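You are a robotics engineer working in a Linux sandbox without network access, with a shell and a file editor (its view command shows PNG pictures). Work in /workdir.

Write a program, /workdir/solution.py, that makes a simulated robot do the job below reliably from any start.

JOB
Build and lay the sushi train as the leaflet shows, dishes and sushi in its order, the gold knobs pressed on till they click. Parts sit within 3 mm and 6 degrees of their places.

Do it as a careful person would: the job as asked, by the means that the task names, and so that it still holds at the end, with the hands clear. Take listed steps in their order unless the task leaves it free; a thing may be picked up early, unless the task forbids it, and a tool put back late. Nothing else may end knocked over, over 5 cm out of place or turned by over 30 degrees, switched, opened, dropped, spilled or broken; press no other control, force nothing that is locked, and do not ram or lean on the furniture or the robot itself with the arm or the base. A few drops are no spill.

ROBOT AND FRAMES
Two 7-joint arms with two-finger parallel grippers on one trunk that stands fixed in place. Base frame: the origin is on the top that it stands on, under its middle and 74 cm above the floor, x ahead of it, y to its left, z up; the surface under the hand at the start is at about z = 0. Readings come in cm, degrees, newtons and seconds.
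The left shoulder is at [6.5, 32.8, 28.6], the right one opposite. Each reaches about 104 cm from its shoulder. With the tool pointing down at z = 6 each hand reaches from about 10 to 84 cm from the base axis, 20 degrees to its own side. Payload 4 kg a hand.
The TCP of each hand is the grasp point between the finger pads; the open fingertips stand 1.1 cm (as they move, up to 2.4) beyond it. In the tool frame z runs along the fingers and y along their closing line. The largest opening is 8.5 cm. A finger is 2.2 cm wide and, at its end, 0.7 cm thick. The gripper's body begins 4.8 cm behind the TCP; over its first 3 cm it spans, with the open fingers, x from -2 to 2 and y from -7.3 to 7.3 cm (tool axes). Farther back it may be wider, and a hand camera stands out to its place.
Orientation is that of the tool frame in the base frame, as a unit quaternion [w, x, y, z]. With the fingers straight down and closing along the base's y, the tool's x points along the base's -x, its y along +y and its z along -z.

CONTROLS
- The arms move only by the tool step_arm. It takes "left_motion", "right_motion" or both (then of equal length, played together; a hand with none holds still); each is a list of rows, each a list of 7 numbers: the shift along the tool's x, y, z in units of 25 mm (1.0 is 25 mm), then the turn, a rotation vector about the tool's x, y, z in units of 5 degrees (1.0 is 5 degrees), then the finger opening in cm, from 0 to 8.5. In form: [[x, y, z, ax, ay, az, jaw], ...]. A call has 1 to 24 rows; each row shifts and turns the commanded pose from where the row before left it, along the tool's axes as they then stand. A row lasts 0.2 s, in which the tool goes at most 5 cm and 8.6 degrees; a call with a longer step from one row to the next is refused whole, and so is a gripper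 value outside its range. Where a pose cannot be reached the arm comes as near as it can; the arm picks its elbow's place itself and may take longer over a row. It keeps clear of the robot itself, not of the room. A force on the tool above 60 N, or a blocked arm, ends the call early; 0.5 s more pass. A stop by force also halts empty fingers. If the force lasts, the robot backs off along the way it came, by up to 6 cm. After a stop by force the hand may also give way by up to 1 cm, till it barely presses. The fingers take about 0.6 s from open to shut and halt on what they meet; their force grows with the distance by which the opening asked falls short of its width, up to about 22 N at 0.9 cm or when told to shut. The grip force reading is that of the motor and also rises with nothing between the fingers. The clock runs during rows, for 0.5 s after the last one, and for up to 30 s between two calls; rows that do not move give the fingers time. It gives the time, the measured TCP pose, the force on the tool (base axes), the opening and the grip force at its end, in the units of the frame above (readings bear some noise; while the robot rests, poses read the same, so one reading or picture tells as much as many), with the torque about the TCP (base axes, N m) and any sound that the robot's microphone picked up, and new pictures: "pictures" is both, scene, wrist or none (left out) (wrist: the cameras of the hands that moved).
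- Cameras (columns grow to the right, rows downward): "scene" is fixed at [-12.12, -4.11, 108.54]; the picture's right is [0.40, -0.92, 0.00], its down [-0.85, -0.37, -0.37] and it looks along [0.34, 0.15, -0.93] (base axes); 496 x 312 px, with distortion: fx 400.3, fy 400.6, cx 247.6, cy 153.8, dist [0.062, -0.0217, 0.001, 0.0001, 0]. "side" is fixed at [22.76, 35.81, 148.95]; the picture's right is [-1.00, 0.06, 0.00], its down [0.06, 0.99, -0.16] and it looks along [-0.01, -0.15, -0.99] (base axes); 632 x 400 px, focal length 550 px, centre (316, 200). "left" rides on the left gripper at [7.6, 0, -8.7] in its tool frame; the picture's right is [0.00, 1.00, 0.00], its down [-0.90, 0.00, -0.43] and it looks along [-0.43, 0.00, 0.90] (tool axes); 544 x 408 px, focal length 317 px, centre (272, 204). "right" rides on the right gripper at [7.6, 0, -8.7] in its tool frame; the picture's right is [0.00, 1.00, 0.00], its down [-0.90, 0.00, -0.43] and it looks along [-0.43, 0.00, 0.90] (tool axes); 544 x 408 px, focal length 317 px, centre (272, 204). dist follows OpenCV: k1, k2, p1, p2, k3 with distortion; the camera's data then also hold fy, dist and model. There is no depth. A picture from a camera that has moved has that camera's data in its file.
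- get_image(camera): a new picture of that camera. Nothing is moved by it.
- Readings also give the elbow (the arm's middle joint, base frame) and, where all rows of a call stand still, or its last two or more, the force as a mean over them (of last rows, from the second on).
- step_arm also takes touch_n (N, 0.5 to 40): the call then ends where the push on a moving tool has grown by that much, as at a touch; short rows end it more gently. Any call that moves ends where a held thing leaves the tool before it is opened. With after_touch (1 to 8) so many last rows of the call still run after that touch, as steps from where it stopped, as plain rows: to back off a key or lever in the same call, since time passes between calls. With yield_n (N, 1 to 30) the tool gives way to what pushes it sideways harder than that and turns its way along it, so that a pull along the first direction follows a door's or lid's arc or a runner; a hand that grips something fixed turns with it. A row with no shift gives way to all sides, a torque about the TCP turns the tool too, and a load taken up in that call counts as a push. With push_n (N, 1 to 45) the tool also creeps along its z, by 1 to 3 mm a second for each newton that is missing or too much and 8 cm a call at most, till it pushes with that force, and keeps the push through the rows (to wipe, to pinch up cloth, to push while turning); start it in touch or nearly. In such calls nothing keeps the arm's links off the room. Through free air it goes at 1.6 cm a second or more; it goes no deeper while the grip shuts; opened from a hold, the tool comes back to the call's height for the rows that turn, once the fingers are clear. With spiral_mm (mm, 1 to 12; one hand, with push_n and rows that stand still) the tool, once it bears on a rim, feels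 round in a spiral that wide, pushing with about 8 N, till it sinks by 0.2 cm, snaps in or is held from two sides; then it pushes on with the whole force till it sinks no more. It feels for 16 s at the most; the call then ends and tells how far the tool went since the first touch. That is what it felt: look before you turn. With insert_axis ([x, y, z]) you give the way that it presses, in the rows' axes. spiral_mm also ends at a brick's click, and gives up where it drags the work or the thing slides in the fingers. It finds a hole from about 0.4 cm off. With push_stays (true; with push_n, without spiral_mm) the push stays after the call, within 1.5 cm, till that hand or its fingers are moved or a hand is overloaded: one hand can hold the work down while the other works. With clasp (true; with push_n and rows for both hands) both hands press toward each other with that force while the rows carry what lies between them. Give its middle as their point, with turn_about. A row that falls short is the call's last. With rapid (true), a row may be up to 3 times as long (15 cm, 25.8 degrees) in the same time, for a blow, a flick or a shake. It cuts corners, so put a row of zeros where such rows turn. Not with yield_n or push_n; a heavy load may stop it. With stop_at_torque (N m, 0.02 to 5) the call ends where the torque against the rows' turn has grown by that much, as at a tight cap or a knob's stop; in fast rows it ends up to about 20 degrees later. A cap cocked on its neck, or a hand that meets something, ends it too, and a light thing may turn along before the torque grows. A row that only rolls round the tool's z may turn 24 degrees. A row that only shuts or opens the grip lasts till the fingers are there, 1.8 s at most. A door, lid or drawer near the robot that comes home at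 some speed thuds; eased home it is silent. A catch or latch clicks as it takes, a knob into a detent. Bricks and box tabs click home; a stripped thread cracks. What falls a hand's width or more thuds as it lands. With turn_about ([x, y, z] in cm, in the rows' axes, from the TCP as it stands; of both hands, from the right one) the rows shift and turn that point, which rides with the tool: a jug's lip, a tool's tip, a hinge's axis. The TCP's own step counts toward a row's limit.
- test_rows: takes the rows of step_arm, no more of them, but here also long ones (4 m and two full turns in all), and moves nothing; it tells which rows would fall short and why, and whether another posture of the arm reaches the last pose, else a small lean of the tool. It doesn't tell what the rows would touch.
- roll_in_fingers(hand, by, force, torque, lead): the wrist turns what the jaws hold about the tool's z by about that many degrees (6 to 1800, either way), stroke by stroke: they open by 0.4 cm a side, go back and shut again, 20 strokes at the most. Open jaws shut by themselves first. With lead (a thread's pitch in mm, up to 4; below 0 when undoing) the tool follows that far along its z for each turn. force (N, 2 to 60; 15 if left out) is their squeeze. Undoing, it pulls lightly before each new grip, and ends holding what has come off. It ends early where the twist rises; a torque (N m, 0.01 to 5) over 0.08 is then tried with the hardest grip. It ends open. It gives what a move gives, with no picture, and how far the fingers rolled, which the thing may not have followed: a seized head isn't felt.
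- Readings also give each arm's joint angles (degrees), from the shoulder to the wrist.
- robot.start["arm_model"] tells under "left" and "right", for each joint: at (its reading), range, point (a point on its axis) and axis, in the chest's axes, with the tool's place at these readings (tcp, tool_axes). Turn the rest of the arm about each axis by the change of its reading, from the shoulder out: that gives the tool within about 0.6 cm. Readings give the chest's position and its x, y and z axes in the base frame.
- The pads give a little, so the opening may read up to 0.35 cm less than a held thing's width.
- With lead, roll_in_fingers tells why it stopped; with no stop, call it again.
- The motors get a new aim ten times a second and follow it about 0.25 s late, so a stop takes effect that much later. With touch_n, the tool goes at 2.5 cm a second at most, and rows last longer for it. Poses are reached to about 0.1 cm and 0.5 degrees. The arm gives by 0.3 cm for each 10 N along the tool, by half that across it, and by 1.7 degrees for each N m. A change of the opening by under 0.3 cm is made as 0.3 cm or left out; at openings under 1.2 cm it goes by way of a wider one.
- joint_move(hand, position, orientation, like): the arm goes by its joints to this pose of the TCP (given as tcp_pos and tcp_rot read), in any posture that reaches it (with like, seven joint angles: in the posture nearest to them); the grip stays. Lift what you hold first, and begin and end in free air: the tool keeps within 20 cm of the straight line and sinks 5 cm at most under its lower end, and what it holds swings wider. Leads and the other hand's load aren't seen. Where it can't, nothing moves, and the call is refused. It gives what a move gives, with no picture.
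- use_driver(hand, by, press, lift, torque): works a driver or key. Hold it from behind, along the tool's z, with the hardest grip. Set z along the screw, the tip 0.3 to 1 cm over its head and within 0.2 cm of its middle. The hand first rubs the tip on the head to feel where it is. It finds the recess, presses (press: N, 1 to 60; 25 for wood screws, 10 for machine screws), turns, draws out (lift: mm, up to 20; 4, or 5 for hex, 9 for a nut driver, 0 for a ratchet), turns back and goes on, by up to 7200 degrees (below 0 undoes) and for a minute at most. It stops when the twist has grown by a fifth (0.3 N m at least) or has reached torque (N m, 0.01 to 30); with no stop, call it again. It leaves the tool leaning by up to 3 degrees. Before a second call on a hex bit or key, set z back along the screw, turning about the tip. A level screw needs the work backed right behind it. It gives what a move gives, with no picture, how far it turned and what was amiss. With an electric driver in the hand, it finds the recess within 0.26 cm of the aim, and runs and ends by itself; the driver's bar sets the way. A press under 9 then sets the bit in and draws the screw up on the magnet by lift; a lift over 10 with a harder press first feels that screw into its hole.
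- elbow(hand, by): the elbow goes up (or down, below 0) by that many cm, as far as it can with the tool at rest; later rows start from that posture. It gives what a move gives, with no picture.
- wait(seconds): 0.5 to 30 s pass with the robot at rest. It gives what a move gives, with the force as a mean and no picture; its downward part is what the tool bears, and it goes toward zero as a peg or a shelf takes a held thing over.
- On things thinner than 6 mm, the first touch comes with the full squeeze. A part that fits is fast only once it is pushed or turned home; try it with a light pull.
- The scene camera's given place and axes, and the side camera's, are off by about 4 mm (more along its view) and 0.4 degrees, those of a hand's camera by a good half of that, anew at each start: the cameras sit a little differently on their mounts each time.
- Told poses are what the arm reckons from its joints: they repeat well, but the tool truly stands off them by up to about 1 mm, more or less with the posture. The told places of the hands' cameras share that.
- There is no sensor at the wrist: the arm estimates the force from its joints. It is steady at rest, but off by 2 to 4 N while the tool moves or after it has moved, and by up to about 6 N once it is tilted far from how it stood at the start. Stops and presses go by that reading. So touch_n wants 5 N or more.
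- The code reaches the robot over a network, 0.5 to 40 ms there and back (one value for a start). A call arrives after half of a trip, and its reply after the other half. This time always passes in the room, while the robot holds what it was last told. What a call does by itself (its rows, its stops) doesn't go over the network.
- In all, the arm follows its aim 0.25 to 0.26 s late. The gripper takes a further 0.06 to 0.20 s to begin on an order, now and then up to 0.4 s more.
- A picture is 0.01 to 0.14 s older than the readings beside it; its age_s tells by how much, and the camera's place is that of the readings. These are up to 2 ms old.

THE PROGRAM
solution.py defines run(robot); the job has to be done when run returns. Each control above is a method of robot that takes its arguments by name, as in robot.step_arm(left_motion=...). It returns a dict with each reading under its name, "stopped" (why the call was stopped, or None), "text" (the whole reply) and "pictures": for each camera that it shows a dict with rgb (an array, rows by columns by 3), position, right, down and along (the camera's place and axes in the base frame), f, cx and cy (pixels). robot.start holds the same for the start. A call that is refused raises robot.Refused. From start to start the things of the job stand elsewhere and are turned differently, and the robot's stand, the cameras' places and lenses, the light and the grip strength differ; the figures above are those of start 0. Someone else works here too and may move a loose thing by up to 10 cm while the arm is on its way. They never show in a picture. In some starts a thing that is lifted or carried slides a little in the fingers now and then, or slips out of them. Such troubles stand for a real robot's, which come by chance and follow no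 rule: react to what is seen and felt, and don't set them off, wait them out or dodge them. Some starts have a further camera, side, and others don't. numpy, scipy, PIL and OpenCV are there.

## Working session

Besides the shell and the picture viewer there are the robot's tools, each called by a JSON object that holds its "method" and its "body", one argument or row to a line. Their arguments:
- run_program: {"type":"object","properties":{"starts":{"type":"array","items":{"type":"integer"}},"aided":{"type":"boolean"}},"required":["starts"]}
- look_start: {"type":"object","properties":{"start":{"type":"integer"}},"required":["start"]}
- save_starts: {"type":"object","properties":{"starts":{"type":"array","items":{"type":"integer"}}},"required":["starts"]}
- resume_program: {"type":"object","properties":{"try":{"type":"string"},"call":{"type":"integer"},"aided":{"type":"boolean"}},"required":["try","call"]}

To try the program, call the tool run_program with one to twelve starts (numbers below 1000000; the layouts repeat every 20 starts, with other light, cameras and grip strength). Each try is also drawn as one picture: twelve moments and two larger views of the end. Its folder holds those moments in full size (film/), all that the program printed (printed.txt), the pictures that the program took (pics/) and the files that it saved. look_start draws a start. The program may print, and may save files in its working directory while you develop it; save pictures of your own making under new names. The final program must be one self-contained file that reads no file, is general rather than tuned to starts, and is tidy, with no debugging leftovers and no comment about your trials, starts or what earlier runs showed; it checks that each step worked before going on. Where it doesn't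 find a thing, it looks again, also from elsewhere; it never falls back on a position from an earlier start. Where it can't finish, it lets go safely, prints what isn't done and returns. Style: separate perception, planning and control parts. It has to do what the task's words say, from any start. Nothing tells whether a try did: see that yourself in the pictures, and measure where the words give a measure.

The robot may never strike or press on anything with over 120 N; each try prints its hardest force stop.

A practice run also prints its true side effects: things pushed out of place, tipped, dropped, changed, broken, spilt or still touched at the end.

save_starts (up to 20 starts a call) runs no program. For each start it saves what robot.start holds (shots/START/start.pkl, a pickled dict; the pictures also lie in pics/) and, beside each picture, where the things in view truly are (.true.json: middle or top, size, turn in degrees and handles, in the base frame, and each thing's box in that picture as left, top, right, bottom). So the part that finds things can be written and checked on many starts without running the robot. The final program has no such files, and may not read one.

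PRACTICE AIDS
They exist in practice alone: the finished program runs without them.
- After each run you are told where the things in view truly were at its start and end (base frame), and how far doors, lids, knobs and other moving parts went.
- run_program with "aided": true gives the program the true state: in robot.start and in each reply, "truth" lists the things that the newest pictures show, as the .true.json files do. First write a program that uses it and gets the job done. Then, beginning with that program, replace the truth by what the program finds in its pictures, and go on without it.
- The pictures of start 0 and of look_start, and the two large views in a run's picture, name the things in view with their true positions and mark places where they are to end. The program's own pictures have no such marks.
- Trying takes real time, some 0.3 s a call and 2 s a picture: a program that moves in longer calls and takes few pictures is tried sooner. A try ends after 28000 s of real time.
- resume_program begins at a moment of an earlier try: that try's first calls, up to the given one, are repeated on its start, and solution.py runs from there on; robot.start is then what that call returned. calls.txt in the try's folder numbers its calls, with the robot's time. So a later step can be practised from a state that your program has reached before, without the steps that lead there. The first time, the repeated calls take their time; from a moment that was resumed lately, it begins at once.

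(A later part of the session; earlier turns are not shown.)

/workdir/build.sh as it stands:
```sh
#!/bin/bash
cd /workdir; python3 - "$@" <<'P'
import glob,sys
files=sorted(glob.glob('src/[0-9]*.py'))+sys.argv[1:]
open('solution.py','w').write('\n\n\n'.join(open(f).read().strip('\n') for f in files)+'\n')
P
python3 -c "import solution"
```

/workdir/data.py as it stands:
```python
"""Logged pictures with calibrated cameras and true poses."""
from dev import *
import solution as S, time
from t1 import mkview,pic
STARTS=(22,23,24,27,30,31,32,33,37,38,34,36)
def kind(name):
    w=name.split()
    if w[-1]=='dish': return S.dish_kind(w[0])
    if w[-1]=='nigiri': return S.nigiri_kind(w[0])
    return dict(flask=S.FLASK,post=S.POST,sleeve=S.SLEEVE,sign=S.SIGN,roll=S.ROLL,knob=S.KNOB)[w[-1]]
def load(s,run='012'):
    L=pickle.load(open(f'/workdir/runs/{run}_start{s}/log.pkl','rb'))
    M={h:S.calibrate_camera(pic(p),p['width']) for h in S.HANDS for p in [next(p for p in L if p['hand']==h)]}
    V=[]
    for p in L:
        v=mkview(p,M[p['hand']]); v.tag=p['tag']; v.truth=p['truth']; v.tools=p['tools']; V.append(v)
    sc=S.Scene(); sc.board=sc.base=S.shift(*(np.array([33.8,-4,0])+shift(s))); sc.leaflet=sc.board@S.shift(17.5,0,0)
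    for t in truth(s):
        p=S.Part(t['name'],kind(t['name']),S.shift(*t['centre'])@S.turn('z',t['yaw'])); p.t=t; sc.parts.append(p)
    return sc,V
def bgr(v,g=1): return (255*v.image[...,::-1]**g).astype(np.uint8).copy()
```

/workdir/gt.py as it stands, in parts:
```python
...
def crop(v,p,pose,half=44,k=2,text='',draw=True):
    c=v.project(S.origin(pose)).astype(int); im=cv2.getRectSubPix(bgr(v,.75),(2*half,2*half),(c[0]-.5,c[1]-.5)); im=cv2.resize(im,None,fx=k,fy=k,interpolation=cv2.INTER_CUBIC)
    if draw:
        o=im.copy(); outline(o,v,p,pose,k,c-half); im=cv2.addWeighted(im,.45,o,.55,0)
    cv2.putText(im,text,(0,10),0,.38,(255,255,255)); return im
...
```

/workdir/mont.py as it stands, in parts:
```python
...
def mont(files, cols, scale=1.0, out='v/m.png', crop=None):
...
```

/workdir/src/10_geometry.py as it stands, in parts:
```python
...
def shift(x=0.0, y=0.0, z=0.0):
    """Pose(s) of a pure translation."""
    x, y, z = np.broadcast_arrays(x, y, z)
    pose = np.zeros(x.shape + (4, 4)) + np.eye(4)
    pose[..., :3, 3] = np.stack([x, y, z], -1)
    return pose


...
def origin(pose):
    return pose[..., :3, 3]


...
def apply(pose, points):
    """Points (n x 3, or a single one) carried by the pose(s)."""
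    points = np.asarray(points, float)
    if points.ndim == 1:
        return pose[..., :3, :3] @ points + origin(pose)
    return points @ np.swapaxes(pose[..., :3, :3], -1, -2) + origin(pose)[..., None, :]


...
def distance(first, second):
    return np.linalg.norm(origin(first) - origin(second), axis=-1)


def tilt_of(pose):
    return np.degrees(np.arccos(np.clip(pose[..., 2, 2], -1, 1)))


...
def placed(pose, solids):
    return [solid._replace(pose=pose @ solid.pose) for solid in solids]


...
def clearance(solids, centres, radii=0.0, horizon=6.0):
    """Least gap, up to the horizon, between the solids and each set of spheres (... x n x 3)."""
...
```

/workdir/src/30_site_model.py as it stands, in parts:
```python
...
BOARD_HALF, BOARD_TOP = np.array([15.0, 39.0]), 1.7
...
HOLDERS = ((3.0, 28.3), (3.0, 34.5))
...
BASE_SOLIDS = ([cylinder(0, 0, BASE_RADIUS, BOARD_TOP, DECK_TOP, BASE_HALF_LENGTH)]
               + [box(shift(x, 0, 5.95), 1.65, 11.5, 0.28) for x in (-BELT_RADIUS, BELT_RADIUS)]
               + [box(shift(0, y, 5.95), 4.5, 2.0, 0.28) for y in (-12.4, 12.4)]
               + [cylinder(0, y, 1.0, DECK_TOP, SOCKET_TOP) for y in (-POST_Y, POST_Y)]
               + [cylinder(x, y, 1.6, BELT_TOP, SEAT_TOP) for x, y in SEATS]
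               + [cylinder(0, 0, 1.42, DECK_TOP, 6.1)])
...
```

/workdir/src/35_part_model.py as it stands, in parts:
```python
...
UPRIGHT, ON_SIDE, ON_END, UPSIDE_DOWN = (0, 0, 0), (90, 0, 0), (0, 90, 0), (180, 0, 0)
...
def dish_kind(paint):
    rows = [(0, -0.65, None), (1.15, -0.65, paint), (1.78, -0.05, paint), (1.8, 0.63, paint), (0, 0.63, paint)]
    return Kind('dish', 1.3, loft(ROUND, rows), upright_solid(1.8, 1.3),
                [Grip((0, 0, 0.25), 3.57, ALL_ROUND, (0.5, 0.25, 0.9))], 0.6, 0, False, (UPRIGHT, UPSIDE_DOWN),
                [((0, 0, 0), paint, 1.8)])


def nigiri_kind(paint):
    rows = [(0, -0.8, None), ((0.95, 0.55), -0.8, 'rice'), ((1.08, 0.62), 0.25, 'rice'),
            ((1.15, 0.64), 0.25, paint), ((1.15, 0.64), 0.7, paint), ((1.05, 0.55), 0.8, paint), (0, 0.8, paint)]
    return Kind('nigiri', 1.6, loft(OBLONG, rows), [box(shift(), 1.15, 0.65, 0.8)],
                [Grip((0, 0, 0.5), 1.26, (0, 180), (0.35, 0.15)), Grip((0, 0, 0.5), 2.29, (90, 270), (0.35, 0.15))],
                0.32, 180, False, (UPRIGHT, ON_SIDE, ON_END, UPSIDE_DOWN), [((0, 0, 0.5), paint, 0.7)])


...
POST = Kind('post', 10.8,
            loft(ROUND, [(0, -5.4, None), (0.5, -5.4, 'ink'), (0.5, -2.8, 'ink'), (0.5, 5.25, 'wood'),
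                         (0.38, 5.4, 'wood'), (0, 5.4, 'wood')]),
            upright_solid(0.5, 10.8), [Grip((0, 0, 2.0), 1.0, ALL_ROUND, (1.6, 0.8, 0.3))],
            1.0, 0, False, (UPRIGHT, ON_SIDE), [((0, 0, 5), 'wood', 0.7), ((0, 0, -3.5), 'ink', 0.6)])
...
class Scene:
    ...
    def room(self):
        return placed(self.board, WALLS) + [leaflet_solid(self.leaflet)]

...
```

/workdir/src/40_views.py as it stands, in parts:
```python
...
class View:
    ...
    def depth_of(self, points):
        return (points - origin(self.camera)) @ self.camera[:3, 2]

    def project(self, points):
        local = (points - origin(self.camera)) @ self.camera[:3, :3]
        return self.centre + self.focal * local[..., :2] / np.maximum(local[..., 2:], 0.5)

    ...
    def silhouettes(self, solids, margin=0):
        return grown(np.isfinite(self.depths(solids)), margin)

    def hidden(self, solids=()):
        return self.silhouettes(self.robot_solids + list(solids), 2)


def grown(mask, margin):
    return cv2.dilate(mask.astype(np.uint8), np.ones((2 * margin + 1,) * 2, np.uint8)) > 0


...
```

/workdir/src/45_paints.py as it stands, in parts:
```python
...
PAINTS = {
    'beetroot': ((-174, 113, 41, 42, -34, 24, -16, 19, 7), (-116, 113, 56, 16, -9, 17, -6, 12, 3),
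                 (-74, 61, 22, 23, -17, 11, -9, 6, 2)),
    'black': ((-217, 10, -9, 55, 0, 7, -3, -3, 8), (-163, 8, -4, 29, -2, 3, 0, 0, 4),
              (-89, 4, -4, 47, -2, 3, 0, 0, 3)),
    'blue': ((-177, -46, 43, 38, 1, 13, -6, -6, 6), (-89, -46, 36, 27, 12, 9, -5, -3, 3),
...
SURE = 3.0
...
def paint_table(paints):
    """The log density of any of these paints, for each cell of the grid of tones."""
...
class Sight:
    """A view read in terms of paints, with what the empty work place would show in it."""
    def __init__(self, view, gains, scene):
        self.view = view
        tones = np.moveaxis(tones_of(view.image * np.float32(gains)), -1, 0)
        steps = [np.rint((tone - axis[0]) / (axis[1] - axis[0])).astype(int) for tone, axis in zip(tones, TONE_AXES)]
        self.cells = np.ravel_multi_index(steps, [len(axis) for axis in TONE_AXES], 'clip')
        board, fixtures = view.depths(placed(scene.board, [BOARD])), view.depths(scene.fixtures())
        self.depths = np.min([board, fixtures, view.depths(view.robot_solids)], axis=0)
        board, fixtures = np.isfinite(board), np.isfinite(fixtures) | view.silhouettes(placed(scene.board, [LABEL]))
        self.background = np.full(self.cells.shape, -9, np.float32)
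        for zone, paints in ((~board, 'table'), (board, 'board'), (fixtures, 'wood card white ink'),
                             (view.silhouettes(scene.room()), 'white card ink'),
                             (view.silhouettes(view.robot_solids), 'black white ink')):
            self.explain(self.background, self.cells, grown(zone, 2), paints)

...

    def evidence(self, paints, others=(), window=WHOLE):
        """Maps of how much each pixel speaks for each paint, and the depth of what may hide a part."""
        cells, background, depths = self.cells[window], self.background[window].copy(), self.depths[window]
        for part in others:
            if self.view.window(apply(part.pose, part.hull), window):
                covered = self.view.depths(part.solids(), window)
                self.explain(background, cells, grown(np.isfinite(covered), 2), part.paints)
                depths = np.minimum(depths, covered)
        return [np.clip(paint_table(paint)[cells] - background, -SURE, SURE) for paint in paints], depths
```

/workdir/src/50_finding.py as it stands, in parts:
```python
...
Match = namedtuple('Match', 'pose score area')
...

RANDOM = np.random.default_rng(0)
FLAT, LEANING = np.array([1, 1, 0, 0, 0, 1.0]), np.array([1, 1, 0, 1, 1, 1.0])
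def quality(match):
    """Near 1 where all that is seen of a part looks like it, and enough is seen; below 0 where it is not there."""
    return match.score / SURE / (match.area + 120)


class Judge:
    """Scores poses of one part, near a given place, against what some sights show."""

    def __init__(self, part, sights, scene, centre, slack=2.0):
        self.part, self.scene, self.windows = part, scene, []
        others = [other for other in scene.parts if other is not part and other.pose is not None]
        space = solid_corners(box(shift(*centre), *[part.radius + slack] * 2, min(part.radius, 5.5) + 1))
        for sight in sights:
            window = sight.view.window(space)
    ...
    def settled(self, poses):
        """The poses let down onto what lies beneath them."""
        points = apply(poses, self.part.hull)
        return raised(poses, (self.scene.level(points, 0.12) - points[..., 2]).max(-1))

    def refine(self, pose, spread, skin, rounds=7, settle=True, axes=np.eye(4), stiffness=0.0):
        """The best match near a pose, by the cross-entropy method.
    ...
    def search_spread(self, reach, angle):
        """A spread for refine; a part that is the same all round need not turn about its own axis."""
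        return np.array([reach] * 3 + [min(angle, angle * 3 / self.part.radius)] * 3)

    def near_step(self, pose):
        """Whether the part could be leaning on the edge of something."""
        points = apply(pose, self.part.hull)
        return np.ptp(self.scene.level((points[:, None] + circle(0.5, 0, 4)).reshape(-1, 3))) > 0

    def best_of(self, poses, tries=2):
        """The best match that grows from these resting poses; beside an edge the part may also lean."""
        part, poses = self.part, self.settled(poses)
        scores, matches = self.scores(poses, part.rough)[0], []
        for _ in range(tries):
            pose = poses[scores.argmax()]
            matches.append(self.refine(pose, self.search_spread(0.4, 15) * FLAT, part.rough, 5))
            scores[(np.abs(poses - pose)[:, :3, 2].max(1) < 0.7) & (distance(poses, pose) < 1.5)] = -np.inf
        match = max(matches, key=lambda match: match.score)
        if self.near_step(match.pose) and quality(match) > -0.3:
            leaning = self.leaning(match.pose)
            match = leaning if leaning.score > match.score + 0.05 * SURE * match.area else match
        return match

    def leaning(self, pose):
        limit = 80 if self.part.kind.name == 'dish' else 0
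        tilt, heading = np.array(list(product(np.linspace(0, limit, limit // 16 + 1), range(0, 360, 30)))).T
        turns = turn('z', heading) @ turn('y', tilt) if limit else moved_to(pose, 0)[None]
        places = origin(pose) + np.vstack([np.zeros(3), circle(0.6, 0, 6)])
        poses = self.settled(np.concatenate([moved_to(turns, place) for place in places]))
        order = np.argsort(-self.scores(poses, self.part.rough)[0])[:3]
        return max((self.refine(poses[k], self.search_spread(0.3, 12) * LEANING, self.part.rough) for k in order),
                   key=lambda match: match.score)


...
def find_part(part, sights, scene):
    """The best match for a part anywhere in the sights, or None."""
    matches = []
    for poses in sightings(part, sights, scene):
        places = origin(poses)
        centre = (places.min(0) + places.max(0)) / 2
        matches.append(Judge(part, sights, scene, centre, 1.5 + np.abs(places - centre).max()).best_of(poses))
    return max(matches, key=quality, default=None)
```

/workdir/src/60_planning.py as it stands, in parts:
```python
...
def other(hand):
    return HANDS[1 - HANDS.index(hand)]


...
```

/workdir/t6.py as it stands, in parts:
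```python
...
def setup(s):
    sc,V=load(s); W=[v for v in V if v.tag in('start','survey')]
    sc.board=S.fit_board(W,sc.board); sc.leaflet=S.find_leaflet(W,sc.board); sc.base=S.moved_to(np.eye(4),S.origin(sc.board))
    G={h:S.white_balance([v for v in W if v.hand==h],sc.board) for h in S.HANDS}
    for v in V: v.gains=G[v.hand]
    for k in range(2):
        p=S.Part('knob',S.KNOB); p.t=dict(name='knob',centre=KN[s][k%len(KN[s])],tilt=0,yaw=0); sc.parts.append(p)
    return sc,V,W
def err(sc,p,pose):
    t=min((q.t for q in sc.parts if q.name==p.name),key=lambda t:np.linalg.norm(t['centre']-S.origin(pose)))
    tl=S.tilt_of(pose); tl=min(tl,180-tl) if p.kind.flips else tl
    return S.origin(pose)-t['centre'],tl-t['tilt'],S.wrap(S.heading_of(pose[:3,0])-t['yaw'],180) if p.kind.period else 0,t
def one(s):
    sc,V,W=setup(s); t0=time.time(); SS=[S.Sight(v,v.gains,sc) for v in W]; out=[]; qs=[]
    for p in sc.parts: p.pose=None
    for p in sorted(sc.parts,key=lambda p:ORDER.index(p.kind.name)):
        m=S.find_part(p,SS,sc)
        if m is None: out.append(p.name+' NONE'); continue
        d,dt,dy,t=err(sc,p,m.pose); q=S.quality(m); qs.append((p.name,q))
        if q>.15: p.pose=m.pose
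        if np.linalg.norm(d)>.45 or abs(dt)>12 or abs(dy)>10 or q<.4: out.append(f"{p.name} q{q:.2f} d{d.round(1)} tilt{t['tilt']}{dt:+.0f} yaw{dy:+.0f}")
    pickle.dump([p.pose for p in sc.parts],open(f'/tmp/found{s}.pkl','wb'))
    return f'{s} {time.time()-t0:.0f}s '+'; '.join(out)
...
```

View /workdir/v/m.png

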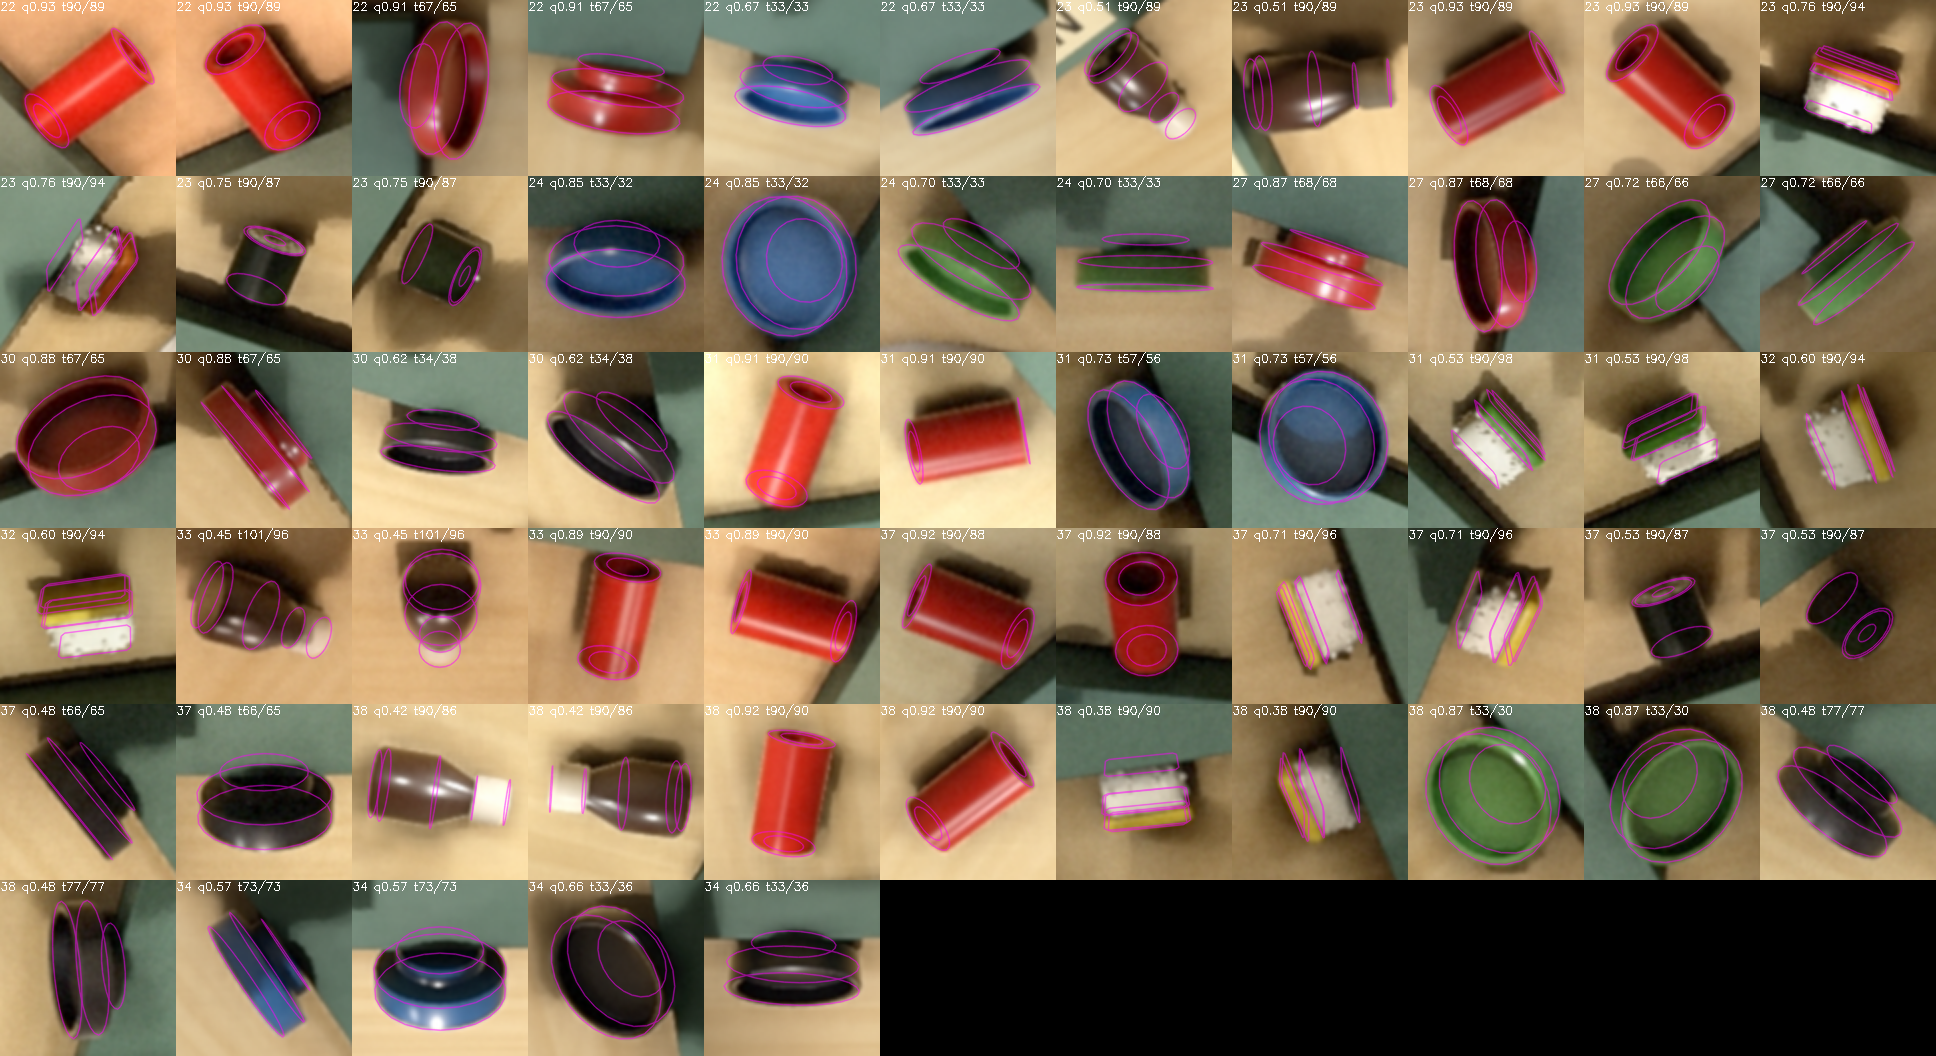

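```bash
cd /workdir && python3 - <<'P'
s=open('/workdir/src/35_part_model.py').read()
s=s.replace("((0.95, 0.55), -0.8, 'rice'), ((1.08, 0.62), 0.25, 'rice'),\n            ((1.15, 0.64), 0.25, paint)","((1.0, 0.56), -0.8, 'rice'), ((1.08, 0.62), 0.32, 'rice'),\n            ((1.15, 0.64), 0.32, paint)")
s=s.replace("(1.15, -0.65, paint), (1.78, -0.05, paint)","(1.08, -0.65, paint), (1.78, -0.05, paint)")
open('/workdir/src/35_part_model.py','w').write(s)
s=open('/workdir/src/45_paints.py').read()
s=s.replace("(fixtures, 'wood card white ink')","(fixtures, 'fixture wood white ink')")
open('/workdir/src/45_paints.py','w').write(s)
s=open('/workdir/src/50_finding.py').read()
s=s.replace('''class Judge:''','''def merit(match):
    """The score, less a share for a pose that is not upright, and more for one that is upside down."""
    return match.score - SURE * match.area * np.interp(tilt_of(match.pose), (0, 1, 110, 180), (0, 0.03, 0.03, 0.06))


class Judge:''')
old=s[s.index("    def best_of("):s.index("    def leaning(")]
s=s.replace(old,'''    def best_of(self, poses, tries=2):
        """The best match that grows from these resting poses; beside an edge the part may also lean."""
        part, poses = self.part, self.settled(poses)
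        scores, starts = self.scores(poses, part.rough)[0], []
        upright = np.where(tilt_of(poses) < 1, scores, -np.inf)
        for _ in range(tries):
            starts.append(scores.argmax())
            pose = poses[starts[-1]]
            scores[(np.abs(poses - pose)[:, :3, 2].max(1) < 0.7) & (distance(poses, pose) < 1.5)] = -np.inf
        match = max((self.refine(poses[k], self.search_spread(0.4, 15) * FLAT, part.rough, 5)
                     for k in {upright.argmax(), *starts}), key=merit)
        if self.near_step(match.pose) and quality(match) > -0.3:
            leaning = self.leaning(match.pose)
            if quality(leaning) > quality(match) + 0.04 and merit(leaning) > merit(match):
                return leaning
        return match

''')
s=s.replace("order),\n                   key=lambda match: match.score)","order),\n                   key=merit)")
open('/workdir/src/50_finding.py','w').write(s)
P
export OMP_NUM_THREADS=1 OPENBLAS_NUM_THREADS=1; python3 gmm.py col2.pkl; ./build.sh; echo;  python3 t6.py
```

```text
board 35692 4.77; table 35980 3.79; fixture 36000 1.98; ink 18000 0.95; wood 18000 3.03; red 34500 -0.21; card 18000 2.03; gold 29658 0.97; soy 10950 0.42; white 18906 3.54; beetroot 13309 2.12; rice 17265 3.02; carrot 12858 0.96; cucumber 14648 1.61; egg 13188 1.76; nori 8352 1.1; blue 12000 0.95; green 14000 1.31; black 11634 1.56; 
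22 7s sign post q0.37 d[0.  0.1 0. ] tilt0+0 yaw+0
23 6s sign post q0.35 d[0.  0.1 0. ] tilt0+0 yaw+0
24 9s slip-on sushi sign q0.39 d[ 0.7 -0.2  0. ] tilt90-0 yaw+0; green footed dish q0.75 d[-0.   0.1  0.7] tilt33+47 yaw+0; seaweed roll q0.39 d[ 0.1  0.  -0. ] tilt0+0 yaw+0
27 6s mini soy flask q0.55 d[ 25.2 -36.    1.7] tilt0+0 yaw+0; seaweed roll q0.71 d[-0.3 28.   0.1] tilt0+164 yaw+0
30 6s black footed dish q0.64 d[-0.  -0.1  0.6] tilt34+38 yaw+0; sign post q0.40 d[0.1 0.  0. ] tilt0+0 yaw+0; mini soy flask q0.41 d[ 13.2 -71.8   1.7] tilt0+0 yaw+0; egg nigiri q0.61 d[-0.1  0.3  0.6] tilt0+0 yaw+1; seaweed roll q0.43 d[ 3.8 26.   0.1] tilt0+90 yaw+0
31 5s cucumber nigiri q0.46 d[-4.5  3.3  2.3] tilt90+61 yaw-15; seaweed roll q0.23 d[ 4.8 -3.4 -1.4] tilt0+30 yaw+0
32 6s slip-on sushi sign q0.73 d[ 1.5 -0.8  2.6] tilt91-75 yaw-2; sign post q0.70 d[11.9  0.6 -4.9] tilt0+94 yaw+0; red post sleeve q0.79 d[14.2 -6.2 -0.6] tilt0+90 yaw+0; mini soy flask q0.47 d[ 21.5 -13.5  -0.8] tilt0+101 yaw+0; egg nigiri q0.57 d[19.7 47.7  1.9] tilt90-90 yaw-88; seaweed roll q0.40 d[ 0.1  0.1 -0.1] tilt0+0 yaw+0
33 6s mini soy flask q0.37 d[ 23.2 -48.6   2.6] tilt101-101 yaw+0; seaweed roll q0.32 d[ 5.1 32.   0.2] tilt0+75 yaw+0
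37 5s black footed dish q0.65 d[-0.   0.1  0.1] tilt66+22 yaw+0; mini soy flask q0.45 d[ 15.6 -58.8   0.3] tilt0+17 yaw+0; egg nigiri q0.44 d[12.8 47.3  1.9] tilt90-90 yaw-8; seaweed roll q0.68 d[-25.5  32.    1.7] tilt90-0 yaw+0
38 5s egg nigiri q0.54 d[ 1.4 51.   1.9] tilt90-90 yaw-83
34 6s black footed dish q0.70 d[-0.3 -0.   0.5] tilt33+37 yaw+0; sign post q0.37 d[-0.   0.1  0. ] tilt0+0 yaw+0; sign post q0.35 d[0. 0. 0.] tilt0+0 yaw+0
36 6s sign post q0.36 d[-0.  0.  0.] tilt0+0 yaw+0
```

```bash
cd /workdir && cat > t7.py <<'E'
from gt import *
ims=[]
for s,names in ((27,('flask','roll')),(37,('flask','roll')),(33,('flask','roll')),(31,('cucumber',))):
    sc,V,W=setup(s); F=pickle.load(open(f'/tmp/found{s}.pkl','rb')); G=pickle.load(open(f'runs/012_start{s}/gt.pkl','rb'))
    for p,f,g in zip(sc.parts,F,G):
        if any(n in p.name for n in names):
            for tag,P in (('found',f),('true',g)):
                n=0
                for v in W:
                    q=v.project(S.origin(P))
                    if (q>5).all() and (q<v.size-5).all() and not v.hidden()[int(q[1]),int(q[0])] and n<2: ims.append(crop(v,p,P,28,3,f'{s} {p.name[-6:]} {tag}')); n+=1
mont(ims,11,1)
E
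python3 t7.py
```

```text
(no output)
```

View /workdir/v/m.png

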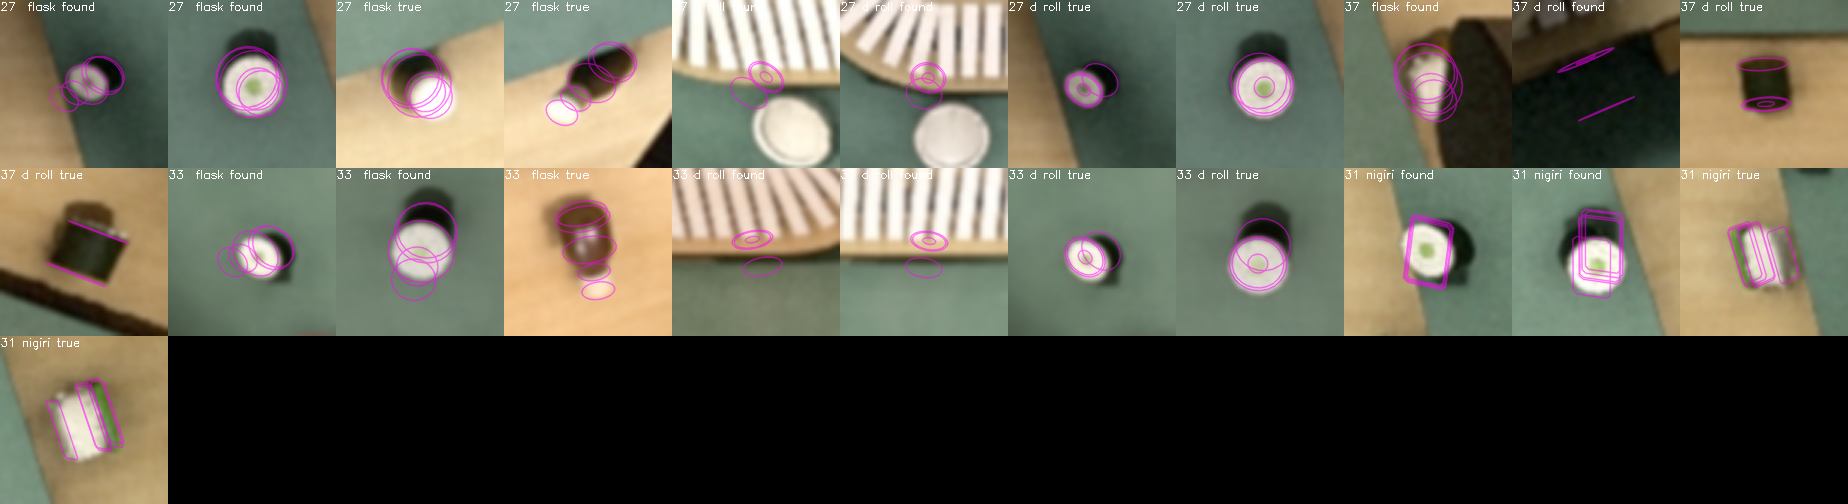

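```bash
cd /workdir && python3 - <<'P'
s=open('/workdir/src/35_part_model.py').read()
s=s.replace("(UPRIGHT, ON_SIDE, ON_END, UPSIDE_DOWN), [((0, 0, 0.5), paint, 0.7)])","(UPRIGHT, ON_SIDE, ON_END, UPSIDE_DOWN),\n                [((0, 0, 0.5), paint, 0.7), ((0, 0, -0.2), 'rice', 0.8)])")
open('/workdir/src/35_part_model.py','w').write(s)
s=open('/workdir/src/45_paints.py').read()
old=s[s.index("        self.background = np.full("):s.index("    def evidence(")]
s=s.replace(old,'''        self.background = paint_table(' '.join(PAINTS))[self.cells] - 4.5
        for zone, paints, margin, rarity in (
                (~board, 'table', 2, 0), (board, 'board', 2, 0), (fixtures, 'fixture wood white ink', 2, 0),
                (view.silhouettes(scene.room()), 'white card ink', 2, 0),
                (view.silhouettes(view.robot_solids), 'black white ink', 2, 0),
                (view.silhouettes(placed(scene.base, BASE_SOLIDS[:1])), 'nori', 45, 0.7)):
            self.explain(self.background, self.cells, grown(zone, margin), paints, rarity)

    @staticmethod
    def explain(background, cells, zone, paints, rarity=0.0):
        background[zone] = np.maximum(background[zone], paint_table(paints)[cells[zone]] - rarity)

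''')
open('/workdir/src/45_paints.py','w').write(s)
s=open('/workdir/src/50_finding.py').read()
s=s.replace("    return max(matches, key=quality, default=None)\n",'''    rivals = [[other for other in matches if overlap(part, match.pose, part, other.pose)] for match in matches]
    return max((max(group, key=merit) for group in rivals), key=quality, default=None)


def overlap(part, pose, other, other_pose):
    return clearance(placed(pose, part.kind.solids), apply(other_pose, other.hull), 0.0, 2.0) < 1.5


def find_parts(parts, sights, scene):
    """Give poses to those of the parts that the sights show; large and clear matches claim their pixels first."""
    matches = {part: find_part(part, sights, scene) for part in parts}
    while True:
        ranks = {part: quality(match) + 0.25 * np.log(part.radius) for part, match in matches.items()
                 if match and quality(match) > FOUND}
        if not ranks:
            return
        chosen = max(ranks, key=ranks.get)
        chosen.pose = matches.pop(chosen).pose
        for part, match in matches.items():
            if match and overlap(chosen, chosen.pose, part, match.pose):
                matches[part] = find_part(part, sights, scene)
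''').replace("RANDOM = np","FOUND = 0.2\nRANDOM = np")
open('/workdir/src/50_finding.py','w').write(s)
s=open('/workdir/t6.py').read()
old=s[s.index("    for p in sorted(sc.parts"):s.index("        if np.linalg.norm(d)>.45")]
s=s.replace(old,'''    S.find_parts(sc.parts,SS,sc)
    for p in sc.parts:
        if p.pose is None: out.append(p.name+' NONE'); continue
        J=S.Judge(p,SS,sc,S.origin(p.pose)); q=S.quality(S.Match(p.pose,*np.ravel(J.scores(p.pose[None],p.fine)))); d,dt,dy,t=err(sc,p,p.pose)
''').replace("or q<.4","or q<.33")
open('/workdir/t6.py','w').write(s)
P
export OMP_NUM_THREADS=1 OPENBLAS_NUM_THREADS=1; ./build.sh; python3 t6.py
```

```text
22 7s 
23 8s 
24 12s sign post q0.65 d[-1.1  6.1 -5.7] tilt0+81 yaw+0; sign post q0.55 d[-1.4  9.5 -6.6] tilt0+90 yaw+0; slip-on sushi sign NONE; green footed dish q0.72 d[-0.   0.1  0.7] tilt33+47 yaw+0
27 6s 
30 7s red post sleeve q0.87 d[ -0.3 -54.3   0.2] tilt0+90 yaw+0; red footed dish q0.35 d[-14.   64.7   1.6] tilt67+15 yaw+0; egg nigiri q0.66 d[-0.1  0.1  0.3] tilt0+13 yaw+2; black footed dish q0.62 d[-0.  -0.1  0.6] tilt34+42 yaw+0
31 6s 
32 9s sign post q0.39 d[18.1  1.9 -6.6] tilt0+90 yaw+0
33 9s mini soy flask q0.29 d[0.2 0.  0.1] tilt101+0 yaw+0
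37 6s mini soy flask q0.42 d[ 14.8 -59.6   0.2] tilt0+90 yaw+0; egg nigiri NONE; black footed dish q0.62 d[-0.   0.1  0.1] tilt66+25 yaw+0
38 7s 
34 8s black footed dish q0.68 d[-0.3  0.   0.5] tilt33+34 yaw+0
36 8s 
```

```bash
cd /workdir && python3 - <<'P'
s=open('/workdir/src/50_finding.py').read()
old=s[s.index("    while True:\n        ranks"):s.index("        chosen.pose = matches.pop")]
s=s.replace(old,'''    while True:
        seen = [part for part, match in matches.items() if match and quality(match) > FOUND]
        if not seen:
            return
        chosen = max(seen, key=lambda part: quality(matches[part]))
        chosen = max((part for part in seen if overlap(chosen, matches[chosen].pose, part, matches[part].pose)),
                     key=lambda part: merit(matches[part]))
''').replace("large and clear matches claim their pixels first.","of rivals for a spot, the one that explains most wins.").replace("Give poses to those of the parts that the sights show;","Give poses to the parts that the sights show;")
s=s.replace("    return clearance(placed(pose, part.kind.solids), apply(other_pose, other.hull), 0.0, 2.0) < 1.5","    return clearance(placed(pose, part.kind.solids), apply(other_pose, other.rough.points), 0.0, 2.0) < 1.0")
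s=s.replace('''    matches = []
    for poses in sightings''','''    if part.kind is POST:
        taken = [other.pose for other in scene.parts if other.kind is POST and other.pose is not None]
        for x, y in HOLDERS:
            pose = scene.board @ shift(x, y, BOARD_TOP + POST.height / 2)
            match = Judge(part, sights, scene, origin(pose)).refine(pose, FLAT * 0.15, part.rough, 4)
            if quality(match) > FOUND and all(distance(pose, place) > 2 for place in taken):
                return match
    matches = []
    for poses in sightings''')
open('/workdir/src/50_finding.py','w').write(s)
P
export OMP_NUM_THREADS=1 OPENBLAS_NUM_THREADS=1; ./build.sh; python3 t6.py; cat > t8.py <<'E'
from gt import *
ims=[]
for s,name in ((37,'egg'),(33,'flask'),(24,'sushi sign'),(38,'flask')):
    sc,V,W=setup(s); G=pickle.load(open(f'runs/012_start{s}/gt.pkl','rb'))
    for p,g in zip(sc.parts,G): p.pose=g
    p=[p for p in sc.parts if name in p.name][0]; n=0
    for v in V:
        q=v.project(S.origin(p.pose))
        if (q>5).all() and (q<v.size-5).all() and not v.hidden()[int(q[1]),int(q[0])] and v.depth_of(S.origin(p.pose))<36 and n<3:
            n+=1; si=S.Sight(v,v.gains,sc); J=S.Judge(p,[si],sc,S.origin(p.pose)); m=S.Match(p.pose,*np.ravel(J.scores(p.pose[None],p.fine))); h,k=(28,3) if p.radius<3 else (84,1)
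            ims.append(crop(v,p,p.pose,h,k,f'{s} {v.tag[:6]} q{S.quality(m):.2f}',False))
            E,_=si.evidence((p.paints.split()*2)[:3]); keep=v.image; v.image=np.dstack(E)/6+.5; ims.append(crop(v,p,p.pose,h,k,p.paints,False)); v.image=keep
mont(ims,12,.95)
E
python3 t8.py
```

```text
22 5s 
23 6s 
24 8s slip-on sushi sign q0.43 d[ 1.2 -0.7  2.6] tilt90-48 yaw-4; green footed dish q0.73 d[-0.1  0.1  0.7] tilt33+49 yaw+0
27 5s 
30 5s egg nigiri q0.73 d[-0.2  0.1  0.2] tilt0+15 yaw+2; black footed dish q0.63 d[-0.1 -0.1  0.6] tilt34+42 yaw+0
31 5s 
32 5s 
33 5s mini soy flask q0.29 d[0.2 0.  0.1] tilt101+0 yaw+0
37 5s mini soy flask NONE; egg nigiri q0.45 d[0.9 0.3 1.7] tilt90-0 yaw-14; black footed dish q0.62 d[-0.   0.1  0.1] tilt66+25 yaw+0
38 5s 
34 6s sign post q0.33 d[-0.  0.  0.] tilt0+0 yaw+0; black footed dish q0.69 d[-0.3  0.   0.5] tilt33+36 yaw+0
36 6s 
```

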